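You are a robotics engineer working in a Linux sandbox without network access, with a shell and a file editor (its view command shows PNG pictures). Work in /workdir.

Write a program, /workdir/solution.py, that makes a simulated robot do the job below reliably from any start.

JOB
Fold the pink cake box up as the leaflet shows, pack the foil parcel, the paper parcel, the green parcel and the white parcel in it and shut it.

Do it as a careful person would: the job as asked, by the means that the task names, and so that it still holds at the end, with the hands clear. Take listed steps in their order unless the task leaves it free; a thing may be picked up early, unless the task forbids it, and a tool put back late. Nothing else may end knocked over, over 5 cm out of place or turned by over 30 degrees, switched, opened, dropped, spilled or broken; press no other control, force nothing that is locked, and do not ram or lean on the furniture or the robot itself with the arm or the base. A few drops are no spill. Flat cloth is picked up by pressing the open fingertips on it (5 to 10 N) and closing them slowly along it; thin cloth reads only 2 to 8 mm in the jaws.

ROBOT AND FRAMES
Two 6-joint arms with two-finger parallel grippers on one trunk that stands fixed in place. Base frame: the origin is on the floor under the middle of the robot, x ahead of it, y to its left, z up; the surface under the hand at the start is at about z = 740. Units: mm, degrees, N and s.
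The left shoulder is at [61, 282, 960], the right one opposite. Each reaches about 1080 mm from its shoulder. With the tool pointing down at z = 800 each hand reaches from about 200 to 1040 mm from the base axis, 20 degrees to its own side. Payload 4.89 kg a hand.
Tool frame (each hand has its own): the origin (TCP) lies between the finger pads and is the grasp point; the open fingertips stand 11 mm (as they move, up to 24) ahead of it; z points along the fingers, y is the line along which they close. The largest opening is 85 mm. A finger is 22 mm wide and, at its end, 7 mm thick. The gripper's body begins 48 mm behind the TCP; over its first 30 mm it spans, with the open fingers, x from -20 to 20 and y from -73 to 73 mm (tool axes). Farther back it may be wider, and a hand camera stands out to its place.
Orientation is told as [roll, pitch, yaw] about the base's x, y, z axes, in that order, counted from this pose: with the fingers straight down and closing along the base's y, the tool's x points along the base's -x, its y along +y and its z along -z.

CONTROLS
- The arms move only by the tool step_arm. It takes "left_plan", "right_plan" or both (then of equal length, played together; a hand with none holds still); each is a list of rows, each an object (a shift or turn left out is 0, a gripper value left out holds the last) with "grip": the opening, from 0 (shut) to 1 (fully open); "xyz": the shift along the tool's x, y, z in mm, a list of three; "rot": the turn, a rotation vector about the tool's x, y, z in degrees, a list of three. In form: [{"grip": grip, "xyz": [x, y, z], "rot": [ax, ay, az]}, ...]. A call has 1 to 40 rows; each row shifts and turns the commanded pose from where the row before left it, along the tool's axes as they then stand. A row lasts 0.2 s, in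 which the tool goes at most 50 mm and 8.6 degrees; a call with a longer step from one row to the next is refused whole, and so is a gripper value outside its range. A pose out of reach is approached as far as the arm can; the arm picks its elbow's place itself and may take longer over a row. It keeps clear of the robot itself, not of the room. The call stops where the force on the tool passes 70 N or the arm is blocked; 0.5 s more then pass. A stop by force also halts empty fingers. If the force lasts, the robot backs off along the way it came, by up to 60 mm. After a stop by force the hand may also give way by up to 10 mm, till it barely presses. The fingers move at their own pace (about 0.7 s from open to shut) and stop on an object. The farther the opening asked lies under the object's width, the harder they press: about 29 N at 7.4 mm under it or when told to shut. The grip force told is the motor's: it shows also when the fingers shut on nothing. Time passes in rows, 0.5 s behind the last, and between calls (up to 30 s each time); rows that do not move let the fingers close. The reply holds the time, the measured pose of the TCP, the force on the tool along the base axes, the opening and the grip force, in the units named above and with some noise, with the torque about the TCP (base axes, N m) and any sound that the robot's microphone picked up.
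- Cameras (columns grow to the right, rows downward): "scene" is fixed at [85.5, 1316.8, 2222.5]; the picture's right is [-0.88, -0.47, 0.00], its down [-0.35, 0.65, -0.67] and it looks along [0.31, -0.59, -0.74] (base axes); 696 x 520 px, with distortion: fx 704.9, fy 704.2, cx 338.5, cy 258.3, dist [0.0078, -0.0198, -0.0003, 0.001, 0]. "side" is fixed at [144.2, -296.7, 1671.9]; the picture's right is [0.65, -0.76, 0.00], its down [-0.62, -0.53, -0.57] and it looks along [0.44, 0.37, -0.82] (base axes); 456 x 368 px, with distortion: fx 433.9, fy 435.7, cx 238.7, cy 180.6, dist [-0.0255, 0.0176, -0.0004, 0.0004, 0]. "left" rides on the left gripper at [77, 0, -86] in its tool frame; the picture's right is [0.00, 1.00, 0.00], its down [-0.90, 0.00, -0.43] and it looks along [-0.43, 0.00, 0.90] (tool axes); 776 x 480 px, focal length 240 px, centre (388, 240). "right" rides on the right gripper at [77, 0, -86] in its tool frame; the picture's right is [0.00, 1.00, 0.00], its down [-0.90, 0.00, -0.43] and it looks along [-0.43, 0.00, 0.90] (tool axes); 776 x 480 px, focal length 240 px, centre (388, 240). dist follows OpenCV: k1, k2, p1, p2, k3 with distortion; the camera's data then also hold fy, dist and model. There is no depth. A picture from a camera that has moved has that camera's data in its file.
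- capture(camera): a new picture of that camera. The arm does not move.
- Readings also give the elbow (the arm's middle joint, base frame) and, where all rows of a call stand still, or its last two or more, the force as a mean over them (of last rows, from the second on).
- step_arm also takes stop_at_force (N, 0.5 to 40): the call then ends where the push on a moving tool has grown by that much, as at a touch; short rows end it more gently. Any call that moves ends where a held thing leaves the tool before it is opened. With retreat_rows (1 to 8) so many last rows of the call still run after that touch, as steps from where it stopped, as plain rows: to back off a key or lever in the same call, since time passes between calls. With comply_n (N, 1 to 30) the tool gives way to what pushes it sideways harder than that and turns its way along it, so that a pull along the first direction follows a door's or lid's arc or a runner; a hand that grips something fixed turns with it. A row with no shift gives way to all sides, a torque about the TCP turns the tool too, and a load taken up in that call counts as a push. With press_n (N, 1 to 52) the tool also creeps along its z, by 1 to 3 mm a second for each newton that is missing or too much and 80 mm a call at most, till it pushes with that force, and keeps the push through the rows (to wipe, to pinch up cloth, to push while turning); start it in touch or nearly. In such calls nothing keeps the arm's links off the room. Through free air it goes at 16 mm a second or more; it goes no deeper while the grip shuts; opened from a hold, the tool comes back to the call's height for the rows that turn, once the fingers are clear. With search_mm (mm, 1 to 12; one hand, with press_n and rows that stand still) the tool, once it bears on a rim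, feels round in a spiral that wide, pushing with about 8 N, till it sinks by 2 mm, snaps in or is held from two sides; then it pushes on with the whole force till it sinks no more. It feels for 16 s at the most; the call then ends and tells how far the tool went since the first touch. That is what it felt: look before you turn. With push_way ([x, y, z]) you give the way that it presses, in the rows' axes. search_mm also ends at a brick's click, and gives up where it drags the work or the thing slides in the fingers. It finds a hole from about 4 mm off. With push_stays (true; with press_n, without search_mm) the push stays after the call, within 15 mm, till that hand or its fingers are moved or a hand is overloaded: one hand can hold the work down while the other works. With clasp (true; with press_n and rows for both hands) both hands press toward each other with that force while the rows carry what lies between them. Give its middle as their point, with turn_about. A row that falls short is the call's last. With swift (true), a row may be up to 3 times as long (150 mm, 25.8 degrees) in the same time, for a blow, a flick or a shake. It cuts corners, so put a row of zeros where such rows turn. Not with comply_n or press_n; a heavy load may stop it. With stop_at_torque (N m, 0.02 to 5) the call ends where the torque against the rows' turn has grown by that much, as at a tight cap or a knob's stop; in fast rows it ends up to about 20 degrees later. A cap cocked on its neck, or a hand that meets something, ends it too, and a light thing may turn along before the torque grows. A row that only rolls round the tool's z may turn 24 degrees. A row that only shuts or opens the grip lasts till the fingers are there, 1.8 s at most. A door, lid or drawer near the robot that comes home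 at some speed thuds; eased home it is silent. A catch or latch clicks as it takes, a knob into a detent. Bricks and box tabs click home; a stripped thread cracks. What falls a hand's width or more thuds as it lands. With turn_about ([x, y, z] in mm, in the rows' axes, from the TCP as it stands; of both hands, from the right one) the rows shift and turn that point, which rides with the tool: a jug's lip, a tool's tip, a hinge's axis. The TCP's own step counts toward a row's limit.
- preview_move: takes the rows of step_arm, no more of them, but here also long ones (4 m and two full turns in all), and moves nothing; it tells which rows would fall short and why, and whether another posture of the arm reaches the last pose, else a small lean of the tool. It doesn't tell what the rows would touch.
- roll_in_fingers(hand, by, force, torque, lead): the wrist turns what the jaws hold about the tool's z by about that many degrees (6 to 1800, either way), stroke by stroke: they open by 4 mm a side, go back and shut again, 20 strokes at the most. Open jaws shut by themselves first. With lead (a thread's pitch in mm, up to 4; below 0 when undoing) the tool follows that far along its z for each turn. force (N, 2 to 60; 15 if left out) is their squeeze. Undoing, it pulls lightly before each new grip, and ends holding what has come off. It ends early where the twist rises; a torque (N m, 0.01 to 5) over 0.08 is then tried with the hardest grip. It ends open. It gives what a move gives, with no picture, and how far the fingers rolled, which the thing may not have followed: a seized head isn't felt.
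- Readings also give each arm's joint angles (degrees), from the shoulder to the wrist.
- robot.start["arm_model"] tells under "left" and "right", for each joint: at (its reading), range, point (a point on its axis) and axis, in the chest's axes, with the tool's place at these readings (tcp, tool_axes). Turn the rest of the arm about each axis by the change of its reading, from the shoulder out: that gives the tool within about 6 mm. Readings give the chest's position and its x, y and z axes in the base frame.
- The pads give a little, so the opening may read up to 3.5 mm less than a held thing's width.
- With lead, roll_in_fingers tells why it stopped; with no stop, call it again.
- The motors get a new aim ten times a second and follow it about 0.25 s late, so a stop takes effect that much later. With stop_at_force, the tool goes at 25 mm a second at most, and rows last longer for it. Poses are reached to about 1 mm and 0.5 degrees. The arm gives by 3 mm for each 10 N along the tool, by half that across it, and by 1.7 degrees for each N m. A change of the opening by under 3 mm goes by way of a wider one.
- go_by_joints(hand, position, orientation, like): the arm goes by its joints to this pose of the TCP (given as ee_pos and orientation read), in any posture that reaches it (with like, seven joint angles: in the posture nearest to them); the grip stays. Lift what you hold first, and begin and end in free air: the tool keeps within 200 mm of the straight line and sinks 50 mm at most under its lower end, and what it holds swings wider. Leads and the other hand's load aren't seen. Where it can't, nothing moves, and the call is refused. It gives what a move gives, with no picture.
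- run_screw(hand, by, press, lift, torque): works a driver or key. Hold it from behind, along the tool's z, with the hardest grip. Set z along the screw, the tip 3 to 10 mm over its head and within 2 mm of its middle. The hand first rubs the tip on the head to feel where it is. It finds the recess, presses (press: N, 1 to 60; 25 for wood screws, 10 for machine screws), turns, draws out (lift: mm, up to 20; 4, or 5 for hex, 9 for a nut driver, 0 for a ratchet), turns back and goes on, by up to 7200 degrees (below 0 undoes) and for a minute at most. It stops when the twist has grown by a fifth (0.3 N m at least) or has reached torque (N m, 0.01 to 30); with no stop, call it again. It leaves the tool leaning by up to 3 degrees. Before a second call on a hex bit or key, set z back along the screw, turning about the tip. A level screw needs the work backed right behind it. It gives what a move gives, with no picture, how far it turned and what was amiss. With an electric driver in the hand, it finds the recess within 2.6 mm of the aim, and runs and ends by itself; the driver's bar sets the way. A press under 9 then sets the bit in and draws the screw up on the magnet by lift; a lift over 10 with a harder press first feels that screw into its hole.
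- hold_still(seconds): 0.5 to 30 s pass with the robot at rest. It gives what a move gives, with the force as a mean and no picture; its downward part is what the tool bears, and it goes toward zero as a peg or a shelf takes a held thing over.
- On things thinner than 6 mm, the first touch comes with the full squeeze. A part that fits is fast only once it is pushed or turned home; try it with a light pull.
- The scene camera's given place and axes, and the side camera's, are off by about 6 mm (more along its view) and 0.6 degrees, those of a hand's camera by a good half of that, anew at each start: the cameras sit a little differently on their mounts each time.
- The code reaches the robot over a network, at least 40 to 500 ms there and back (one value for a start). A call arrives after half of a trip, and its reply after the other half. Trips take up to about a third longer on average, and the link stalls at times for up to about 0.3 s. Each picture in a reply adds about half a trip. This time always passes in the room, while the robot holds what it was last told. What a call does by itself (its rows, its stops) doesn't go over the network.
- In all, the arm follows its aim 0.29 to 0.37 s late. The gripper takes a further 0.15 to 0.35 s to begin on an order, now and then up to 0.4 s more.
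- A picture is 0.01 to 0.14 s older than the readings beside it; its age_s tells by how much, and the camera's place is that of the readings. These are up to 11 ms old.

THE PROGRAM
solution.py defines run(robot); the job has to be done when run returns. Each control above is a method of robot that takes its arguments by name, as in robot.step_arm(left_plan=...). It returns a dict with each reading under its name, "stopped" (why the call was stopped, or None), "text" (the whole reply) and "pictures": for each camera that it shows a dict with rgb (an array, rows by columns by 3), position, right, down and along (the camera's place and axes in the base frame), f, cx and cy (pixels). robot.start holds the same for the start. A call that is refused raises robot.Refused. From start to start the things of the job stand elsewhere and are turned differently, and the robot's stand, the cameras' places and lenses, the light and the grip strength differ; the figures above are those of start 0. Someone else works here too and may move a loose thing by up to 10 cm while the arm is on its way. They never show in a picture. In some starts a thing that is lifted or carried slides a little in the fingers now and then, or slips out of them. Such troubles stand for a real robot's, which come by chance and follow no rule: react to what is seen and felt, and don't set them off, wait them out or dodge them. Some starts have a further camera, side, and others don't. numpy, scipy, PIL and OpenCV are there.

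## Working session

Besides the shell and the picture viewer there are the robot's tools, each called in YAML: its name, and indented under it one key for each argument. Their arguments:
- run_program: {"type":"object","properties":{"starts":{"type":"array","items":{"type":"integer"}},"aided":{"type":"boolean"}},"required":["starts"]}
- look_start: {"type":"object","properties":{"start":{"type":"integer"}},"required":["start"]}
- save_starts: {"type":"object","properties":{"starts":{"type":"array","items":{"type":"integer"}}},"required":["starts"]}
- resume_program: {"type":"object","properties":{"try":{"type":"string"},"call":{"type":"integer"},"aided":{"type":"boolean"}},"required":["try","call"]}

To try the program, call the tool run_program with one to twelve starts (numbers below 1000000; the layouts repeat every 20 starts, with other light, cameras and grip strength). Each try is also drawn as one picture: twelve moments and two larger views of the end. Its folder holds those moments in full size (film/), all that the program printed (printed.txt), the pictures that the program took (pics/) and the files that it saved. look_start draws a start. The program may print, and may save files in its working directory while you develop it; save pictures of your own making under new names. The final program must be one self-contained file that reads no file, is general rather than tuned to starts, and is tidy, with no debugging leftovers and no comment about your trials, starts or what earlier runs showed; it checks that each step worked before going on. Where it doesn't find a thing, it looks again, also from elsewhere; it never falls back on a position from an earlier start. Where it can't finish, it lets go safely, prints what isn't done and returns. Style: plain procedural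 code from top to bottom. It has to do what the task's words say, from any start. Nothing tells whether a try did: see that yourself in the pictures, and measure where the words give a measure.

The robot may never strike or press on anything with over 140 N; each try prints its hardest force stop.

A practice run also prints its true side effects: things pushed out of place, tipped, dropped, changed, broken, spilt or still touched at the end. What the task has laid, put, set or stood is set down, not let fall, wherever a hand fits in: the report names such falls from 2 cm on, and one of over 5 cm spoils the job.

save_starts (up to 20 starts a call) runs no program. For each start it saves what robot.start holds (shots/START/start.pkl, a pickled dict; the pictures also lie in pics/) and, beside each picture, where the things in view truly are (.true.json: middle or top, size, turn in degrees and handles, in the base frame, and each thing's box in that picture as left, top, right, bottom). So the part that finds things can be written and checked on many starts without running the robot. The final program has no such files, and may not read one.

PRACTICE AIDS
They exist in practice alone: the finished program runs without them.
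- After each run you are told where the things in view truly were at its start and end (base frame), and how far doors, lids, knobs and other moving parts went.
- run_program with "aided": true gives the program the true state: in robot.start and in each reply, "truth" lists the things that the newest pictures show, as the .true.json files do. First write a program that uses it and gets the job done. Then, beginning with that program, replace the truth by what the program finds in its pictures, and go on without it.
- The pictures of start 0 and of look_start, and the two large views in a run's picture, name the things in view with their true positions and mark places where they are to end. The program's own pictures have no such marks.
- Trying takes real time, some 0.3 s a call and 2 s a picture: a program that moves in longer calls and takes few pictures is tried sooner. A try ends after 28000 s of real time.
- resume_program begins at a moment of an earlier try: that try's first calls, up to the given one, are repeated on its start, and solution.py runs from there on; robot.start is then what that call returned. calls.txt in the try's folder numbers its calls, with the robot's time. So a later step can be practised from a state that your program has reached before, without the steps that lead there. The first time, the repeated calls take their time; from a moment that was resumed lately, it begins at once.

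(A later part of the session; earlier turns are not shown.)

run_program:
  starts: [13,37,32,0,8,10,38,29,22,34]
  aided: true

```text
start 13: the program ran to its end; ended at 1302 s after 402 calls; force stops 0; side effects: none; picture: runs/043_start13/film.png
truly, at the start (base frame, mm): pink cake box middle [422.0, 107.0, 741.0], turned -124.0 degrees; foil parcel middle [492.0, -184.0, 756.0], turned -96.0 degrees; pink cake box inside top [426.0, 105.0, 742.0], turned -124.0 degrees; paper parcel middle [554.0, -188.0, 756.0], turned -97.0 degrees; green parcel middle [616.0, -193.0, 755.0], turned -98.0 degrees; white parcel middle [678.0, -197.0, 755.0], turned -99.0 degrees; serving tray middle [585.0, -191.0, 747.0], turned -97.0 degrees; pink cake box left back ear middle [577.0, 163.0, 741.0], turned to -0.0 degrees (shut 90.0, open 0.0); pink cake box back wall middle [503.0, 52.0, 741.0], turned to 0.0 degrees (shut 90.0, open 0.0); blue dish cloth middle [590.0, -547.0, 759.0], its own corners [[685.0, -608.0, 743.0], [638.0, -516.0, 742.0], [553.0, -456.0, 741.0], [549.0, -658.0, 742.0]], 26% lying open; pink cake box left outer wall middle [500.0, 221.0, 741.0], turned to -0.0 degrees (shut 90.0, open 0.0); pink cake box left lid wing middle [654.0, 97.0, 741.0], turned to -0.0 degrees (shut 90.0, open 0.0); pink cake box left wall top middle [519.0, 250.0, 741.0], turned to 0.0 degrees (shut 90.0, open 0.0); pink cake box lid middle [583.0, -2.0, 741.0], turned to -0.1 degrees (shut 90.0, open 0.0); pink cake box left inner wall middle [538.0, 278.0, 741.0], turned to 0.0 degrees (shut 90.0, open 0.0); pink cake box left front ear middle [417.0, 272.0, 741.0], turned to -0.0 degrees (shut 90.0, open 0.0)
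truly, at the end (base frame, mm): pink cake box middle [519.0, 284.0, 741.0], turned -91.0 degrees; foil parcel middle [523.0, -138.0, 754.0], turned -109.0 degrees; pink cake box inside top [523.0, 284.0, 742.0], turned -91.0 degrees; paper parcel middle [582.0, -157.0, 754.0], turned -110.0 degrees; green parcel middle [641.0, -175.0, 754.0], turned -111.0 degrees; white parcel middle [701.0, -194.0, 754.0], turned -112.0 degrees; pink cake box left inner wall middle [521.0, 448.0, 820.0], turned to 25.5 degrees (shut 90.0, open 0.0); pink cake box left wall top middle [521.0, 436.0, 789.0], turned to 0.6 degrees (shut 90.0, open 0.0); pink cake box left lid wing middle [627.0, 405.0, 861.0], turned to 0.2 degrees (shut 90.0, open 0.0); serving tray middle [612.0, -167.0, 745.0], turned -110.0 degrees; pink cake box left front ear middle [481.0, 391.0, 774.0], turned to 83.7 degrees (shut 90.0, open 0.0); pink cake box left outer wall middle [521.0, 412.0, 764.0], turned to 45.9 degrees (shut 90.0, open 0.0); pink cake box left back ear middle [559.0, 391.0, 774.0], turned to 83.3 degrees (shut 90.0, open 0.0)
truly, parts that move: pink cake box left back ear turns from 90 (shut) to 0 (open) degrees: -0 at the start, -27.4 to 138 on the way, 83.3 at the end; pink cake box back wall turns from 90 (shut) to 0 (open) degrees: 0 at the start, -0.1 to 155.6 on the way, 85.6 at the end; pink cake box left outer wall turns from 90 (shut) to 0 (open) degrees: -0 at the start, -0.1 to 88.3 on the way, 45.9 at the end; pink cake box left lid wing turns from 90 (shut) to 0 (open) degrees: -0 at the start, -0 to 0.5 on the way, 0.2 at the end; pink cake box left wall top turns from 90 (shut) to 0 (open) degrees: 0 at the start, -0.6 to 11 on the way, 0.6 at the end; pink cake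 box lid turns from 90 (shut) to 0 (open) degrees: -0.1 at the start, -53.1 to 1.2 on the way, -28.1 at the end; pink cake box left inner wall turns from 90 (shut) to 0 (open) degrees: 0 at the start, 0 to 53.5 on the way, 25.5 at the end; pink cake box left front ear turns from 90 (shut) to 0 (open) degrees: -0 at the start, -20 to 141.6 on the way, 83.7 at the end
Not done, nor what follows it: lock the right wall

start 37: the program ran to its end; ended at 1183 s after 369 calls; force stops 0; side effects: none; picture: runs/043_start37/film.png
truly, at the start (base frame, mm): pink cake box middle [409.0, 170.0, 741.0], turned -107.0 degrees; foil parcel middle [410.0, -280.0, 754.0], turned -52.0 degrees; pink cake box inside top [413.0, 169.0, 742.0], turned -107.0 degrees; paper parcel middle [458.0, -241.0, 754.0], turned -53.0 degrees; green parcel middle [506.0, -201.0, 754.0], turned -54.0 degrees; white parcel middle [554.0, -162.0, 754.0], turned -55.0 degrees; serving tray middle [482.0, -221.0, 745.0], turned -53.0 degrees; pink cake box back wall middle [503.0, 142.0, 741.0], turned to -0.0 degrees (shut 90.0, open 0.0); pink cake box lid middle [596.0, 115.0, 741.0], turned to 0.0 degrees (shut 90.0, open 0.0); pink cake box left back ear middle [539.0, 270.0, 741.0], turned to 0.0 degrees (shut 90.0, open 0.0); pink cake box left lid wing middle [632.0, 231.0, 741.0], turned to 0.0 degrees (shut 90.0, open 0.0); pink cake box right back ear middle [463.0, 15.0, 741.0], turned to 0.0 degrees (shut 90.0, open 0.0); pink cake box right lid wing middle [563.0, -3.0, 741.0], turned to 0.0 degrees (shut 90.0, open 0.0); pink cake box tuck flap middle [686.0, 88.0, 741.0], turned to -0.0 degrees (shut 90.0, open 0.0); pink cake box left outer wall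 middle [448.0, 302.0, 741.0], turned to 0.0 degrees (shut 90.0, open 0.0); pink cake box left wall top middle [458.0, 335.0, 741.0], turned to 0.0 degrees (shut 90.0, open 0.0)
truly, at the end (base frame, mm): pink cake box middle [518.0, 273.0, 741.0], turned -90.0 degrees; foil parcel middle [410.0, -280.0, 754.0], turned -52.0 degrees; pink cake box inside top [522.0, 273.0, 742.0], turned -90.0 degrees; paper parcel middle [458.0, -241.0, 754.0], turned -53.0 degrees; green parcel middle [506.0, -201.0, 754.0], turned -54.0 degrees; white parcel middle [554.0, -162.0, 754.0], turned -55.0 degrees; serving tray middle [482.0, -221.0, 745.0], turned -53.0 degrees; pink cake box left inner wall middle [518.0, 435.0, 822.0], turned to 26.2 degrees (shut 90.0, open 0.0); pink cake box left wall top middle [518.0, 424.0, 790.0], turned to 0.6 degrees (shut 90.0, open 0.0); pink cake box left lid wing middle [627.0, 395.0, 860.0], turned to 0.1 degrees (shut 90.0, open 0.0); pink cake box left outer wall middle [518.0, 401.0, 765.0], turned to 47.2 degrees (shut 90.0, open 0.0); pink cake box left front ear middle [479.0, 380.0, 774.0], turned to 84.2 degrees (shut 90.0, open 0.0); pink cake box left back ear middle [557.0, 380.0, 774.0], turned to 83.6 degrees (shut 90.0, open 0.0); pink cake box right lid wing middle [616.0, 155.0, 868.0], turned to 32.1 degrees (shut 90.0, open 0.0)
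truly, parts that move: pink cake box back wall turns from 90 (shut) to 0 (open) degrees: -0 at the start, -0.1 to 156 on the way, 85.6 at the end; pink cake box lid turns from 90 (shut) to 0 (open) degrees: 0 at the start, -54.7 to 1.7 on the way, -29.7 at the end; pink cake box left back ear turns from 90 (shut) to 0 (open) degrees: 0 at the start, -28.4 to 139.2 on the way, 83.6 at the end; pink cake box left lid wing turns from 90 (shut) to 0 (open) degrees: 0 at the start, 0 to 0.3 on the way, 0.1 at the end; pink cake box right back ear turns from 90 (shut) to 0 (open) degrees: 0 at the start, -52.5 to 136.4 on the way, 89.6 at the end; pink cake box right lid wing turns from 90 (shut) to 0 (open) degrees: 0 at the start, 0 to 59.6 on the way, 32.1 at the end; pink cake box tuck flap turns from 90 (shut) to 0 (open) degrees: -0 at the start, -0 to 0.2 on the way, -0 at the end; pink cake box left outer wall turns from 90 (shut) to 0 (open) degrees: 0 at the start, -0.1 to 89.9 on the way, 47.2 at the end
Not done, nor what follows it: lock the right wall

start 32: the program ran to its end; ended at 1009 s after 336 calls; force stops 0; side effects: none; picture: runs/043_start32/film.png
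truly, at the start (base frame, mm): pink cake box middle [512.0, 260.0, 741.0], turned -121.0 degrees; foil parcel middle [760.0, -190.0, 754.0], turned 54.0 degrees; pink cake box inside top [515.0, 258.0, 742.0], turned -121.0 degrees; paper parcel middle [708.0, -155.0, 754.0], turned 53.0 degrees; green parcel middle [657.0, -120.0, 754.0], turned 52.0 degrees; white parcel middle [606.0, -85.0, 754.0], turned 51.0 degrees; serving tray middle [683.0, -137.0, 745.0], turned 53.0 degrees; pink cake box left back ear middle [663.0, 325.0, 741.0], turned to 0.0 degrees (shut 90.0, open 0.0); pink cake box left outer wall middle [582.0, 379.0, 741.0], turned to 0.0 degrees (shut 90.0, open 0.0); pink cake box left lid wing middle [743.0, 264.0, 741.0], turned to 0.0 degrees (shut 90.0, open 0.0); pink cake box back wall middle [596.0, 210.0, 741.0], turned to -0.0 degrees (shut 90.0, open 0.0); pink cake box left wall top middle [600.0, 408.0, 741.0], turned to 0.0 degrees (shut 90.0, open 0.0); pink cake box left inner wall middle [617.0, 437.0, 741.0], turned to 0.0 degrees (shut 90.0, open 0.0); pink cake box lid middle [679.0, 161.0, 741.0], turned to 0.0 degrees (shut 90.0, open 0.0); pink cake box left front ear middle [497.0, 424.0, 741.0], turned to -0.0 degrees (shut 90.0, open 0.0); blue dish cloth middle [690.0, -448.0, 759.0], its own corners [[785.0, -509.0, 743.0], [738.0, -417.0, 742.0], [653.0, -357.0, 741.0], [648.0, -558.0, 742.0]], 26% lying open
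truly, at the end (base frame, mm): pink cake box middle [518.0, 281.0, 741.0], turned -90.0 degrees; foil parcel middle [760.0, -190.0, 754.0], turned 54.0 degrees; pink cake box inside top [522.0, 281.0, 742.0], turned -90.0 degrees; paper parcel middle [708.0, -155.0, 754.0], turned 53.0 degrees; green parcel middle [657.0, -120.0, 754.0], turned 52.0 degrees; white parcel middle [606.0, -85.0, 754.0], turned 51.0 degrees; pink cake box left inner wall middle [518.0, 444.0, 820.0], turned to 26.2 degrees (shut 90.0, open 0.0); pink cake box left wall top middle [518.0, 433.0, 789.0], turned to 0.7 degrees (shut 90.0, open 0.0); pink cake box left lid wing middle [627.0, 403.0, 860.0], turned to 0.1 degrees (shut 90.0, open 0.0); pink cake box left outer wall middle [518.0, 409.0, 764.0], turned to 45.7 degrees (shut 90.0, open 0.0); pink cake box left front ear middle [479.0, 388.0, 774.0], turned to 83.4 degrees (shut 90.0, open 0.0); serving tray middle [683.0, -137.0, 745.0], turned 53.0 degrees; red tea towel middle [458.0, -452.0, 758.0], its own corners [[450.0, -553.0, 741.0], [399.0, -440.0, 743.0], [418.0, -353.0, 745.0], [564.0, -444.0, 741.0]], 21% lying open; pink cake box left back ear middle [557.0, 388.0, 774.0], turned to 83.3 degrees (shut 90.0, open 0.0); pink cake box right lid wing middle [617.0, 163.0, 867.0], turned to 32.4 degrees (shut 90.0, open 0.0)
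truly, parts that move: pink cake box left back ear turns from 90 (shut) to 0 (open) degrees: 0 at the start, -31.2 to 139.1 on the way, 83.3 at the end; pink cake box left outer wall turns from 90 (shut) to 0 (open) degrees: 0 at the start, -0.1 to 88.7 on the way, 45.7 at the end; pink cake box left lid wing turns from 90 (shut) to 0 (open) degrees: 0 at the start, 0 to 0.2 on the way, 0.1 at the end; pink cake box back wall turns from 90 (shut) to 0 (open) degrees: -0 at the start, -0.1 to 157.2 on the way, 85.6 at the end; pink cake box left wall top turns from 90 (shut) to 0 (open) degrees: 0 at the start, -0.6 to 11.2 on the way, 0.7 at the end; pink cake box left inner wall turns from 90 (shut) to 0 (open) degrees: 0 at the start, 0 to 55.3 on the way, 26.2 at the end; pink cake box lid turns from 90 (shut) to 0 (open) degrees: 0 at the start, -55.4 to 0.9 on the way, -30.4 at the end; pink cake box left front ear turns from 90 (shut) to 0 (open) degrees: -0 at the start, -18.3 to 140.9 on the way, 83.4 at the end
Not done, nor what follows it: lock the right wall

start 0: the program ran to its end; ended at 1013 s after 336 calls; force stops 0; side effects: none; picture: runs/043_start0/film.png
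truly, at the start (base frame, mm): pink cake box middle [616.0, 230.0, 741.0], turned -99.0 degrees; foil parcel middle [575.0, -91.0, 754.0], turned 163.0 degrees; pink cake box inside top [620.0, 230.0, 742.0], turned -99.0 degrees; paper parcel middle [559.0, -150.0, 754.0], turned 162.0 degrees; green parcel middle [542.0, -210.0, 754.0], turned 161.0 degrees; white parcel middle [526.0, -270.0, 754.0], turned 160.0 degrees; pink cake box left outer wall middle [637.0, 367.0, 741.0], turned to 0.0 degrees (shut 90.0, open 0.0); pink cake box left wall top middle [642.0, 401.0, 741.0], turned to 0.0 degrees (shut 90.0, open 0.0); pink cake box back wall middle [713.0, 215.0, 741.0], turned to -0.0 degrees (shut 90.0, open 0.0); pink cake box left back ear middle [731.0, 347.0, 741.0], turned to 0.0 degrees (shut 90.0, open 0.0); pink cake box front wall middle [519.0, 245.0, 741.0], turned to 0.0 degrees (shut 90.0, open 0.0); pink cake box left front ear middle [541.0, 376.0, 741.0], turned to -0.0 degrees (shut 90.0, open 0.0); pink cake box left inner wall middle [647.0, 434.0, 741.0], turned to 0.0 degrees (shut 90.0, open 0.0); pink cake box lid middle [808.0, 201.0, 741.0], turned to 0.0 degrees (shut 90.0, open 0.0); pink cake box left lid wing middle [829.0, 321.0, 741.0], turned to 0.0 degrees (shut 90.0, open 0.0); pink cake box right outer wall middle [595.0, 94.0, 741.0], turned to 0.0 degrees (shut 90.0, open 0.0)
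truly, at the end (base frame, mm): pink cake box middle [519.0, 280.0, 741.0], turned -90.0 degrees; foil parcel middle [575.0, -91.0, 754.0], turned 163.0 degrees; pink cake box inside top [523.0, 280.0, 742.0], turned -90.0 degrees; paper parcel middle [559.0, -150.0, 754.0], turned 162.0 degrees; green parcel middle [542.0, -210.0, 754.0], turned 161.0 degrees; white parcel middle [526.0, -270.0, 754.0], turned 160.0 degrees; pink cake box left inner wall middle [519.0, 441.0, 822.0], turned to 25.4 degrees (shut 90.0, open 0.0); serving tray middle [550.0, -180.0, 745.0], turned 162.0 degrees; pink cake box left wall top middle [519.0, 430.0, 790.0], turned to 0.6 degrees (shut 90.0, open 0.0); pink cake box left lid wing middle [626.0, 402.0, 861.0], turned to 0.1 degrees (shut 90.0, open 0.0); pink cake box left outer wall middle [519.0, 407.0, 765.0], turned to 47.8 degrees (shut 90.0, open 0.0); pink cake box left front ear middle [480.0, 386.0, 774.0], turned to 84.6 degrees (shut 90.0, open 0.0); pink cake box left back ear middle [558.0, 387.0, 774.0], turned to 83.7 degrees (shut 90.0, open 0.0); pink cake box right lid wing middle [616.0, 162.0, 868.0], turned to 32.1 degrees (shut 90.0, open 0.0)
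truly, parts that move: pink cake box left outer wall turns from 90 (shut) to 0 (open) degrees: 0 at the start, -0.1 to 91.2 on the way, 47.8 at the end; pink cake box left wall top turns from 90 (shut) to 0 (open) degrees: 0 at the start, -0.6 to 11 on the way, 0.6 at the end; pink cake box back wall turns from 90 (shut) to 0 (open) degrees: -0 at the start, -0.1 to 156.3 on the way, 85.6 at the end; pink cake box left back ear turns from 90 (shut) to 0 (open) degrees: 0 at the start, -29.2 to 138.2 on the way, 83.7 at the end; pink cake box front wall turns from 90 (shut) to 0 (open) degrees: 0 at the start, 0 to 149.5 on the way, 85.6 at the end; pink cake box left front ear turns from 90 (shut) to 0 (open) degrees: -0 at the start, -20.9 to 143.1 on the way, 84.6 at the end; pink cake box left inner wall turns from 90 (shut) to 0 (open) degrees: 0 at the start, 0 to 54.3 on the way, 25.4 at the end; pink cake box lid turns from 90 (shut) to 0 (open) degrees: 0 at the start, -54.6 to 1.1 on the way, -28.6 at the end
Not done, nor what follows it: lock the right wall

start 8: the program ran to its end; ended at 1044 s after 336 calls; force stops 0; side effects: none; picture: runs/043_start8/film.png
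truly, at the start (base frame, mm): pink cake box middle [494.0, 174.0, 741.0], turned -88.0 degrees; foil parcel middle [523.0, -333.0, 754.0], turned -21.0 degrees; pink cake box inside top [498.0, 174.0, 742.0], turned -88.0 degrees; paper parcel middle [543.0, -274.0, 754.0], turned -22.0 degrees; green parcel middle [564.0, -215.0, 754.0], turned -23.0 degrees; white parcel middle [584.0, -157.0, 754.0], turned -24.0 degrees; serving tray middle [554.0, -245.0, 745.0], turned -22.0 degrees; pink cake box back wall middle [592.0, 177.0, 741.0], turned to -0.0 degrees (shut 90.0, open 0.0); pink cake box lid middle [689.0, 181.0, 741.0], turned to 0.0 degrees (shut 90.0, open 0.0); pink cake box right back ear middle [595.0, 44.0, 741.0], turned to 0.0 degrees (shut 90.0, open 0.0); pink cake box right lid wing middle [696.0, 59.0, 741.0], turned to 0.0 degrees (shut 90.0, open 0.0); pink cake box right outer wall middle [499.0, 36.0, 741.0], turned to 0.0 degrees (shut 90.0, open 0.0); pink cake box left back ear middle [586.0, 310.0, 741.0], turned to 0.0 degrees (shut 90.0, open 0.0); pink cake box left lid wing middle [687.0, 303.0, 741.0], turned to 0.0 degrees (shut 90.0, open 0.0); pink cake box tuck flap middle [783.0, 184.0, 741.0], turned to -0.0 degrees (shut 90.0, open 0.0); blue dish cloth middle [640.0, -548.0, 759.0], its own corners [[735.0, -609.0, 743.0], [688.0, -517.0, 742.0], [603.0, -457.0, 741.0], [598.0, -658.0, 742.0]], 26% lying open
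truly, at the end (base frame, mm): pink cake box middle [518.0, 280.0, 741.0], turned -89.0 degrees; foil parcel middle [523.0, -333.0, 754.0], turned -21.0 degrees; pink cake box inside top [522.0, 280.0, 742.0], turned -89.0 degrees; paper parcel middle [543.0, -274.0, 754.0], turned -22.0 degrees; green parcel middle [564.0, -215.0, 754.0], turned -23.0 degrees; white parcel middle [584.0, -157.0, 754.0], turned -24.0 degrees; pink cake box left inner wall middle [516.0, 441.0, 822.0], turned to 25.4 degrees (shut 90.0, open 0.0); serving tray middle [554.0, -245.0, 745.0], turned -22.0 degrees; pink cake box left wall top middle [516.0, 431.0, 790.0], turned to 0.7 degrees (shut 90.0, open 0.0); pink cake box left lid wing middle [626.0, 403.0, 859.0], turned to 0.1 degrees (shut 90.0, open 0.0); pink cake box left outer wall middle [516.0, 407.0, 765.0], turned to 47.4 degrees (shut 90.0, open 0.0); pink cake box left front ear middle [478.0, 386.0, 774.0], turned to 84.2 degrees (shut 90.0, open 0.0); pink cake box left back ear middle [556.0, 387.0, 774.0], turned to 83.6 degrees (shut 90.0, open 0.0)
truly, parts that move: pink cake box back wall turns from 90 (shut) to 0 (open) degrees: -0 at the start, -0.1 to 157.9 on the way, 85.6 at the end; pink cake box lid turns from 90 (shut) to 0 (open) degrees: 0 at the start, -57 to 1.8 on the way, -31.1 at the end; pink cake box right back ear turns from 90 (shut) to 0 (open) degrees: 0 at the start, -59.7 to 138.3 on the way, 89.6 at the end; pink cake box right lid wing turns from 90 (shut) to 0 (open) degrees: 0 at the start, 0 to 59.8 on the way, 32.3 at the end; pink cake box right outer wall turns from 90 (shut) to 0 (open) degrees: 0 at the start, -0.3 to 90.4 on the way, 89.6 at the end; pink cake box left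 back ear turns from 90 (shut) to 0 (open) degrees: 0 at the start, -33.3 to 138.8 on the way, 83.6 at the end; pink cake box left lid wing turns from 90 (shut) to 0 (open) degrees: 0 at the start, 0 to 0.2 on the way, 0.1 at the end; pink cake box tuck flap turns from 90 (shut) to 0 (open) degrees: -0 at the start, -0.1 to 0.2 on the way, -0.1 at the end
Not done, nor what follows it: lock the right wall

start 10: the program ran to its end; ended at 1025 s after 339 calls; force stops 0; side effects: none; picture: runs/043_start10/film.png
truly, at the start (base frame, mm): pink cake box middle [551.0, 243.0, 741.0], turned 35.0 degrees; foil parcel middle [584.0, -204.0, 754.0], turned -6.0 degrees; pink cake box inside top [549.0, 247.0, 742.0], turned 35.0 degrees; paper parcel middle [589.0, -143.0, 754.0], turned -7.0 degrees; green parcel middle [593.0, -81.0, 754.0], turned -8.0 degrees; white parcel middle [598.0, -19.0, 754.0], turned -9.0 degrees; serving tray middle [591.0, -112.0, 745.0], turned -7.0 degrees; pink cake box back wall middle [495.0, 324.0, 741.0], turned to -0.0 degrees (shut 90.0, open 0.0); pink cake box left outer wall middle [438.0, 165.0, 741.0], turned to 0.0 degrees (shut 90.0, open 0.0); pink cake box left back ear middle [387.0, 247.0, 741.0], turned to 0.0 degrees (shut 90.0, open 0.0); pink cake box front wall middle [607.0, 163.0, 741.0], turned to 0.0 degrees (shut 90.0, open 0.0); pink cake box left wall top middle [409.0, 145.0, 741.0], turned to 0.0 degrees (shut 90.0, open 0.0); pink cake box left front ear middle [497.0, 88.0, 741.0], turned to -0.0 degrees (shut 90.0, open 0.0); pink cake box left inner wall middle [382.0, 126.0, 741.0], turned to 0.0 degrees (shut 90.0, open 0.0); pink cake box right outer wall middle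 [664.0, 322.0, 741.0], turned to 0.0 degrees (shut 90.0, open 0.0); pink cake box lid middle [440.0, 404.0, 741.0], turned to 0.0 degrees (shut 90.0, open 0.0)
truly, at the end (base frame, mm): pink cake box middle [500.0, 276.0, 741.0], turned -112.0 degrees; foil parcel middle [584.0, -205.0, 754.0], turned -6.0 degrees; pink cake box inside top [504.0, 274.0, 742.0], turned -112.0 degrees; paper parcel middle [588.0, -143.0, 754.0], turned -7.0 degrees; green parcel middle [593.0, -81.0, 754.0], turned -8.0 degrees; white parcel middle [598.0, -19.0, 754.0], turned -9.0 degrees; pink cake box left inner wall middle [563.0, 428.0, 819.0], turned to 26.1 degrees (shut 90.0, open 0.0); serving tray middle [591.0, -112.0, 745.0], turned -7.0 degrees; red tea towel middle [408.0, -402.0, 758.0], its own corners [[400.0, -503.0, 741.0], [349.0, -390.0, 743.0], [368.0, -303.0, 745.0], [514.0, -394.0, 741.0]], 21% lying open; pink cake box left wall top middle [559.0, 417.0, 788.0], turned to 0.7 degrees (shut 90.0, open 0.0); pink cake box right lid wing middle [575.0, 117.0, 848.0], turned to 31.0 degrees (shut 90.0, open 0.0); pink cake box left front ear middle [506.0, 388.0, 773.0], turned to 85.1 degrees (shut 90.0, open 0.0); cake box leaflet middle [781.0, 691.0, 873.0], turned -88.0 degrees; pink cake box left outer wall middle [549.0, 395.0, 764.0], turned to 44.7 degrees (shut 90.0, open 0.0); pink cake box right wall top middle [444.0, 140.0, 793.0], turned to 15.2 degrees (shut 90.0, open 0.0); pink cake box right inner wall middle [454.0, 162.0, 814.0], turned to 76.3 degrees (shut 90.0, open 0.0)
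truly, parts that move: pink cake box back wall turns from 90 (shut) to 0 (open) degrees: -0 at the start, -0.1 to 157.1 on the way, 79.6 at the end; pink cake box left outer wall turns from 90 (shut) to 0 (open) degrees: 0 at the start, -0.1 to 90.4 on the way, 44.7 at the end; pink cake box left back ear turns from 90 (shut) to 0 (open) degrees: 0 at the start, -30.9 to 141 on the way, 83.8 at the end; pink cake box front wall turns from 90 (shut) to 0 (open) degrees: 0 at the start, 0 to 149 on the way, 87.6 at the end; pink cake box left wall top turns from 90 (shut) to 0 (open) degrees: 0 at the start, -0.6 to 11.5 on the way, 0.7 at the end; pink cake box left front ear turns from 90 (shut) to 0 (open) degrees: -0 at the start, -19.4 to 140 on the way, 85.1 at the end; pink cake box left inner wall turns from 90 (shut) to 0 (open) degrees: 0 at the start, 0 to 54.5 on the way, 26.1 at the end; pink cake box right outer wall turns from 90 (shut) to 0 (open) degrees: 0 at the start, -0.1 to 90.4 on the way, 51.2 at the end
While trying to lock the right wall: the right hand was stopped: out of reach
Not done, nor what follows it: lock the right wall

start 38: the program ran to its end; ended at 1017 s after 334 calls; force stops 0; side effects: none; picture: runs/043_start38/film.png
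truly, at the start (base frame, mm): pink cake box middle [545.0, 197.0, 741.0], turned 0.0 degrees; foil parcel middle [434.0, -179.0, 754.0], turned -87.0 degrees; pink cake box inside top [545.0, 201.0, 742.0], turned 0.0 degrees; paper parcel middle [496.0, -174.0, 754.0], turned -88.0 degrees; green parcel middle [558.0, -169.0, 754.0], turned -89.0 degrees; white parcel middle [620.0, -163.0, 754.0], turned -90.0 degrees; blue dish cloth middle [640.0, -497.0, 759.0], its own corners [[735.0, -558.0, 743.0], [688.0, -466.0, 742.0], [603.0, -406.0, 741.0], [599.0, -608.0, 742.0]], 26% lying open; pink cake box right outer wall middle [683.0, 196.0, 741.0], turned to 0.0 degrees (shut 90.0, open 0.0); pink cake box right back ear middle [679.0, 293.0, 741.0], turned to 0.0 degrees (shut 90.0, open 0.0); pink cake box right wall top middle [718.0, 196.0, 741.0], turned to 0.0 degrees (shut 90.0, open 0.0); pink cake box right inner wall middle [751.0, 196.0, 741.0], turned to 0.0 degrees (shut 90.0, open 0.0); pink cake box back wall middle [546.0, 295.0, 741.0], turned to -0.0 degrees (shut 90.0, open 0.0); pink cake box right front ear middle [678.0, 100.0, 741.0], turned to -0.0 degrees (shut 90.0, open 0.0); pink cake box right lid wing middle [668.0, 393.0, 741.0], turned to 0.0 degrees (shut 90.0, open 0.0); pink cake box front wall middle [545.0, 99.0, 741.0], turned to 0.0 degrees (shut 90.0, open 0.0); pink cake box lid middle [546.0, 392.0, 741.0], turned to 0.0 degrees (shut 90.0, open 0.0)
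truly, at the end (base frame, mm): pink cake box middle [520.0, 278.0, 741.0], turned -89.0 degrees; foil parcel middle [434.0, -179.0, 754.0], turned -87.0 degrees; pink cake box inside top [524.0, 278.0, 742.0], turned -89.0 degrees; paper parcel middle [496.0, -174.0, 754.0], turned -88.0 degrees; green parcel middle [558.0, -169.0, 754.0], turned -89.0 degrees; white parcel middle [620.0, -163.0, 754.0], turned -90.0 degrees; pink cake box left inner wall middle [516.0, 438.0, 822.0], turned to 25.2 degrees (shut 90.0, open 0.0); serving tray middle [527.0, -172.0, 745.0], turned -88.0 degrees; pink cake box left wall top middle [516.0, 428.0, 790.0], turned to 0.7 degrees (shut 90.0, open 0.0); pink cake box left lid wing middle [624.0, 402.0, 862.0], turned to 0.1 degrees (shut 90.0, open 0.0); cake box leaflet middle [760.0, 593.0, 873.0], turned -77.0 degrees; pink cake box left outer wall middle [517.0, 405.0, 765.0], turned to 47.8 degrees (shut 90.0, open 0.0); pink cake box left front ear middle [479.0, 383.0, 774.0], turned to 84.7 degrees (shut 90.0, open 0.0); pink cake box left back ear middle [556.0, 385.0, 774.0], turned to 83.7 degrees (shut 90.0, open 0.0); pink cake box right lid wing middle [618.0, 161.0, 869.0], turned to 32.4 degrees (shut 90.0, open 0.0)
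truly, parts that move: pink cake box right outer wall turns from 90 (shut) to 0 (open) degrees: 0 at the start, -0.2 to 90.4 on the way, 89.6 at the end; pink cake box right back ear turns from 90 (shut) to 0 (open) degrees: 0 at the start, -50.4 to 138.9 on the way, 89.6 at the end; pink cake box right wall top turns from 90 (shut) to 0 (open) degrees: 0 at the start, -0.6 to 97.9 on the way, 96.9 at the end; pink cake box right inner wall turns from 90 (shut) to 0 (open) degrees: 0 at the start, 0 to 127.7 on the way, 83.4 at the end; pink cake box back wall turns from 90 (shut) to 0 (open) degrees: -0 at the start, -0.1 to 155.4 on the way, 85.6 at the end; pink cake box right front ear turns from 90 (shut) to 0 (open) degrees: -0 at the start, -19.6 to 142.1 on the way, 89.6 at the end; pink cake box right lid wing turns from 90 (shut) to 0 (open) degrees: 0 at the start, 0 to 59.8 on the way, 32.4 at the end; pink cake box front wall turns from 90 (shut) to 0 (open) degrees: 0 at the start, 0 to 149.1 on the way, 85.6 at the end
Not done, nor what follows it: lock the right wall

start 29: the program ran to its end; ended at 1049 s after 336 calls; force stops 0; side effects: none; picture: runs/043_start29/film.png
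truly, at the start (base frame, mm): pink cake box middle [479.0, 164.0, 741.0], turned -120.0 degrees; foil parcel middle [494.0, -163.0, 754.0], turned -95.0 degrees; pink cake box inside top [482.0, 162.0, 742.0], turned -120.0 degrees; paper parcel middle [556.0, -166.0, 754.0], turned -96.0 degrees; green parcel middle [618.0, -170.0, 754.0], turned -97.0 degrees; white parcel middle [680.0, -174.0, 754.0], turned -98.0 degrees; pink cake box left back ear middle [628.0, 232.0, 741.0], turned to 0.0 degrees (shut 90.0, open 0.0); pink cake box left outer wall middle [547.0, 284.0, 741.0], turned to 0.0 degrees (shut 90.0, open 0.0); pink cake box left wall top middle [564.0, 314.0, 741.0], turned to 0.0 degrees (shut 90.0, open 0.0); pink cake box left inner wall middle [580.0, 344.0, 741.0], turned to 0.0 degrees (shut 90.0, open 0.0); pink cake box back wall middle [564.0, 116.0, 741.0], turned to -0.0 degrees (shut 90.0, open 0.0); pink cake box left lid wing middle [710.0, 173.0, 741.0], turned to 0.0 degrees (shut 90.0, open 0.0); pink cake box left front ear middle [460.0, 328.0, 741.0], turned to -0.0 degrees (shut 90.0, open 0.0); pink cake box lid middle [648.0, 68.0, 741.0], turned to 0.0 degrees (shut 90.0, open 0.0); pink cake box front wall middle [394.0, 212.0, 741.0], turned to 0.0 degrees (shut 90.0, open 0.0); serving tray middle [587.0, -169.0, 745.0], turned -96.0 degrees
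truly, at the end (base frame, mm): pink cake box middle [516.0, 282.0, 741.0], turned -90.0 degrees; foil parcel middle [494.0, -163.0, 754.0], turned -95.0 degrees; pink cake box inside top [520.0, 282.0, 742.0], turned -90.0 degrees; paper parcel middle [556.0, -166.0, 754.0], turned -96.0 degrees; green parcel middle [618.0, -170.0, 754.0], turned -97.0 degrees; white parcel middle [680.0, -174.0, 754.0], turned -98.0 degrees; pink cake box left inner wall middle [515.0, 445.0, 821.0], turned to 24.9 degrees (shut 90.0, open 0.0); serving tray middle [587.0, -169.0, 745.0], turned -96.0 degrees; pink cake box left wall top middle [515.0, 434.0, 789.0], turned to 0.7 degrees (shut 90.0, open 0.0); pink cake box left lid wing middle [625.0, 404.0, 860.0], turned to 0.1 degrees (shut 90.0, open 0.0); pink cake box left outer wall middle [515.0, 410.0, 764.0], turned to 46.2 degrees (shut 90.0, open 0.0); pink cake box left front ear middle [477.0, 388.0, 774.0], turned to 84.7 degrees (shut 90.0, open 0.0); pink cake box left back ear middle [554.0, 389.0, 774.0], turned to 83.4 degrees (shut 90.0, open 0.0)
truly, parts that move: pink cake box left back ear turns from 90 (shut) to 0 (open) degrees: 0 at the start, -29.3 to 138.6 on the way, 83.4 at the end; pink cake box left outer wall turns from 90 (shut) to 0 (open) degrees: 0 at the start, -0.1 to 89.9 on the way, 46.2 at the end; pink cake box left wall top turns from 90 (shut) to 0 (open) degrees: 0 at the start, -0.6 to 10.9 on the way, 0.7 at the end; pink cake box left inner wall turns from 90 (shut) to 0 (open) degrees: 0 at the start, 0 to 52.9 on the way, 24.9 at the end; pink cake box back wall turns from 90 (shut) to 0 (open) degrees: -0 at the start, -0.1 to 156.4 on the way, 85.6 at the end; pink cake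 box left lid wing turns from 90 (shut) to 0 (open) degrees: 0 at the start, 0 to 0.2 on the way, 0.1 at the end; pink cake box left front ear turns from 90 (shut) to 0 (open) degrees: -0 at the start, -19.6 to 143.4 on the way, 84.7 at the end; pink cake box lid turns from 90 (shut) to 0 (open) degrees: 0 at the start, -54.9 to 1.3 on the way, -30.4 at the end
Not done, nor what follows it: lock the right wall

start 22: the program ran to its end; ended at 1164 s after 370 calls; force stops 0; side effects: none; picture: runs/043_start22/film.png
truly, at the start (base frame, mm): pink cake box middle [435.0, 213.0, 741.0], turned -115.0 degrees; foil parcel middle [418.0, -214.0, 754.0], turned -55.0 degrees; pink cake box inside top [439.0, 211.0, 742.0], turned -115.0 degrees; paper parcel middle [468.0, -176.0, 754.0], turned -56.0 degrees; green parcel middle [518.0, -139.0, 754.0], turned -57.0 degrees; white parcel middle [567.0, -102.0, 754.0], turned -58.0 degrees; pink cake box back wall middle [524.0, 171.0, 741.0], turned to -0.0 degrees (shut 90.0, open 0.0); serving tray middle [493.0, -158.0, 745.0], turned -56.0 degrees; pink cake box left back ear middle [579.0, 292.0, 741.0], turned to 0.0 degrees (shut 90.0, open 0.0); pink cake box lid middle [612.0, 130.0, 741.0], turned to 0.0 degrees (shut 90.0, open 0.0); pink cake box left outer wall middle [494.0, 338.0, 741.0], turned to 0.0 degrees (shut 90.0, open 0.0); pink cake box left lid wing middle [665.0, 239.0, 741.0], turned to 0.0 degrees (shut 90.0, open 0.0); pink cake box right back ear middle [466.0, 51.0, 741.0], turned to 0.0 degrees (shut 90.0, open 0.0); pink cake box left wall top middle [508.0, 369.0, 741.0], turned to 0.0 degrees (shut 90.0, open 0.0); pink cake box front wall middle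 [347.0, 254.0, 741.0], turned to 0.0 degrees (shut 90.0, open 0.0); pink cake box right outer wall middle [377.0, 88.0, 741.0], turned to 0.0 degrees (shut 90.0, open 0.0)
truly, at the end (base frame, mm): pink cake box middle [519.0, 282.0, 741.0], turned -91.0 degrees; foil parcel middle [418.0, -214.0, 754.0], turned -55.0 degrees; pink cake box inside top [523.0, 282.0, 742.0], turned -91.0 degrees; paper parcel middle [468.0, -176.0, 754.0], turned -56.0 degrees; green parcel middle [518.0, -139.0, 754.0], turned -57.0 degrees; white parcel middle [567.0, -102.0, 754.0], turned -58.0 degrees; pink cake box left inner wall middle [521.0, 445.0, 821.0], turned to 25.5 degrees (shut 90.0, open 0.0); serving tray middle [493.0, -158.0, 745.0], turned -56.0 degrees; pink cake box left wall top middle [521.0, 434.0, 789.0], turned to 0.7 degrees (shut 90.0, open 0.0); pink cake box left lid wing middle [628.0, 403.0, 861.0], turned to 0.1 degrees (shut 90.0, open 0.0); pink cake box left front ear middle [481.0, 389.0, 774.0], turned to 83.5 degrees (shut 90.0, open 0.0); pink cake box left outer wall middle [521.0, 410.0, 764.0], turned to 46.6 degrees (shut 90.0, open 0.0); pink cake box left back ear middle [559.0, 389.0, 774.0], turned to 83.5 degrees (shut 90.0, open 0.0)
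truly, parts that move: pink cake box back wall turns from 90 (shut) to 0 (open) degrees: -0 at the start, -0.1 to 156.5 on the way, 85.6 at the end; pink cake box left back ear turns from 90 (shut) to 0 (open) degrees: 0 at the start, -29.7 to 138.9 on the way, 83.5 at the end; pink cake box lid turns from 90 (shut) to 0 (open) degrees: 0 at the start, -54.6 to 1.9 on the way, -28.6 at the end; pink cake box left outer wall turns from 90 (shut) to 0 (open) degrees: 0 at the start, -0.2 to 89.4 on the way, 46.6 at the end; pink cake box left lid wing turns from 90 (shut) to 0 (open) degrees: 0 at the start, 0 to 0.3 on the way, 0.1 at the end; pink cake box right back ear turns from 90 (shut) to 0 (open) degrees: 0 at the start, -54.5 to 138.7 on the way, 89.6 at the end; pink cake box left wall top turns from 90 (shut) to 0 (open) degrees: 0 at the start, -0.6 to 11.1 on the way, 0.7 at the end; pink cake box front wall turns from 90 (shut) to 0 (open) degrees: 0 at the start, 0 to 148.7 on the way, 85.6 at the end
Not done, nor what follows it: lock the right wall

start 34: the program ran to its end; ended at 1163 s after 369 calls; force stops 0; side effects: none; picture: runs/043_start34/film.png
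truly, at the start (base frame, mm): pink cake box middle [470.0, 261.0, 741.0], turned -108.0 degrees; foil parcel middle [626.0, -141.0, 754.0], turned 112.0 degrees; pink cake box inside top [474.0, 260.0, 742.0], turned -108.0 degrees; paper parcel middle [570.0, -166.0, 754.0], turned 111.0 degrees; green parcel middle [513.0, -191.0, 754.0], turned 110.0 degrees; white parcel middle [456.0, -216.0, 754.0], turned 109.0 degrees; serving tray middle [541.0, -178.0, 745.0], turned 111.0 degrees; pink cake box back wall middle [563.0, 231.0, 741.0], turned to -0.0 degrees (shut 90.0, open 0.0); pink cake box right back ear middle [520.0, 105.0, 741.0], turned to 0.0 degrees (shut 90.0, open 0.0); pink cake box right outer wall middle [427.0, 130.0, 741.0], turned to 0.0 degrees (shut 90.0, open 0.0); pink cake box lid middle [655.0, 201.0, 741.0], turned to 0.0 degrees (shut 90.0, open 0.0); pink cake box front wall middle [377.0, 292.0, 741.0], turned to 0.0 degrees (shut 90.0, open 0.0); pink cake box left back ear middle [603.0, 358.0, 741.0], turned to 0.0 degrees (shut 90.0, open 0.0); blue dish cloth middle [590.0, -448.0, 759.0], its own corners [[685.0, -509.0, 743.0], [638.0, -417.0, 742.0], [553.0, -357.0, 741.0], [548.0, -558.0, 742.0]], 26% lying open; pink cake box left outer wall middle [513.0, 392.0, 741.0], turned to 0.0 degrees (shut 90.0, open 0.0); pink cake box right wall top middle [416.0, 97.0, 741.0], turned to 0.0 degrees (shut 90.0, open 0.0)
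truly, at the end (base frame, mm): pink cake box middle [542.0, 329.0, 741.0], turned -81.0 degrees; foil parcel middle [626.0, -141.0, 754.0], turned 112.0 degrees; pink cake box inside top [546.0, 329.0, 742.0], turned -81.0 degrees; paper parcel middle [570.0, -166.0, 754.0], turned 111.0 degrees; green parcel middle [513.0, -191.0, 754.0], turned 110.0 degrees; white parcel middle [456.0, -216.0, 754.0], turned 109.0 degrees; pink cake box left inner wall middle [515.0, 492.0, 819.0], turned to 27.3 degrees (shut 90.0, open 0.0); pink cake box left lid wing middle [628.0, 466.0, 861.0], turned to 0.2 degrees (shut 90.0, open 0.0); serving tray middle [541.0, -178.0, 745.0], turned 111.0 degrees; pink cake box left wall top middle [517.0, 480.0, 787.0], turned to 0.8 degrees (shut 90.0, open 0.0); cake box leaflet middle [736.0, 650.0, 873.0], turned -77.0 degrees; pink cake box left outer wall middle [521.0, 456.0, 763.0], turned to 43.9 degrees (shut 90.0, open 0.0); pink cake box left front ear middle [486.0, 428.0, 774.0], turned to 82.9 degrees (shut 90.0, open 0.0); pink cake box left back ear middle [563.0, 441.0, 774.0], turned to 82.9 degrees (shut 90.0, open 0.0); pink cake box tuck flap middle [697.0, 354.0, 938.0], turned to -0.4 degrees (shut 90.0, open 0.0); red tea towel middle [358.0, -452.0, 758.0], its own corners [[350.0, -553.0, 741.0], [299.0, -440.0, 743.0], [318.0, -353.0, 745.0], [464.0, -444.0, 741.0]], 21% lying open
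truly, parts that move: pink cake box back wall turns from 90 (shut) to 0 (open) degrees: -0 at the start, -0.1 to 156.4 on the way, 85.6 at the end; pink cake box right back ear turns from 90 (shut) to 0 (open) degrees: 0 at the start, -54.1 to 141.6 on the way, 89.6 at the end; pink cake box right outer wall turns from 90 (shut) to 0 (open) degrees: 0 at the start, -0.3 to 90.4 on the way, 89.6 at the end; pink cake box lid turns from 90 (shut) to 0 (open) degrees: 0 at the start, -53.5 to 1.6 on the way, -28.6 at the end; pink cake box front wall turns from 90 (shut) to 0 (open) degrees: 0 at the start, 0 to 149 on the way, 85.6 at the end; pink cake box left back ear turns from 90 (shut) to 0 (open) degrees: 0 at the start, -29.4 to 138.3 on the way, 82.9 at the end; pink cake box left outer wall turns from 90 (shut) to 0 (open) degrees: 0 at the start, -0.3 to 87.5 on the way, 43.9 at the end; pink cake box right wall top turns from 90 (shut) to 0 (open) degrees: 0 at the start, -0.6 to 97.8 on the way, 96.8 at the end
Not done, nor what follows it: lock the right wall
```

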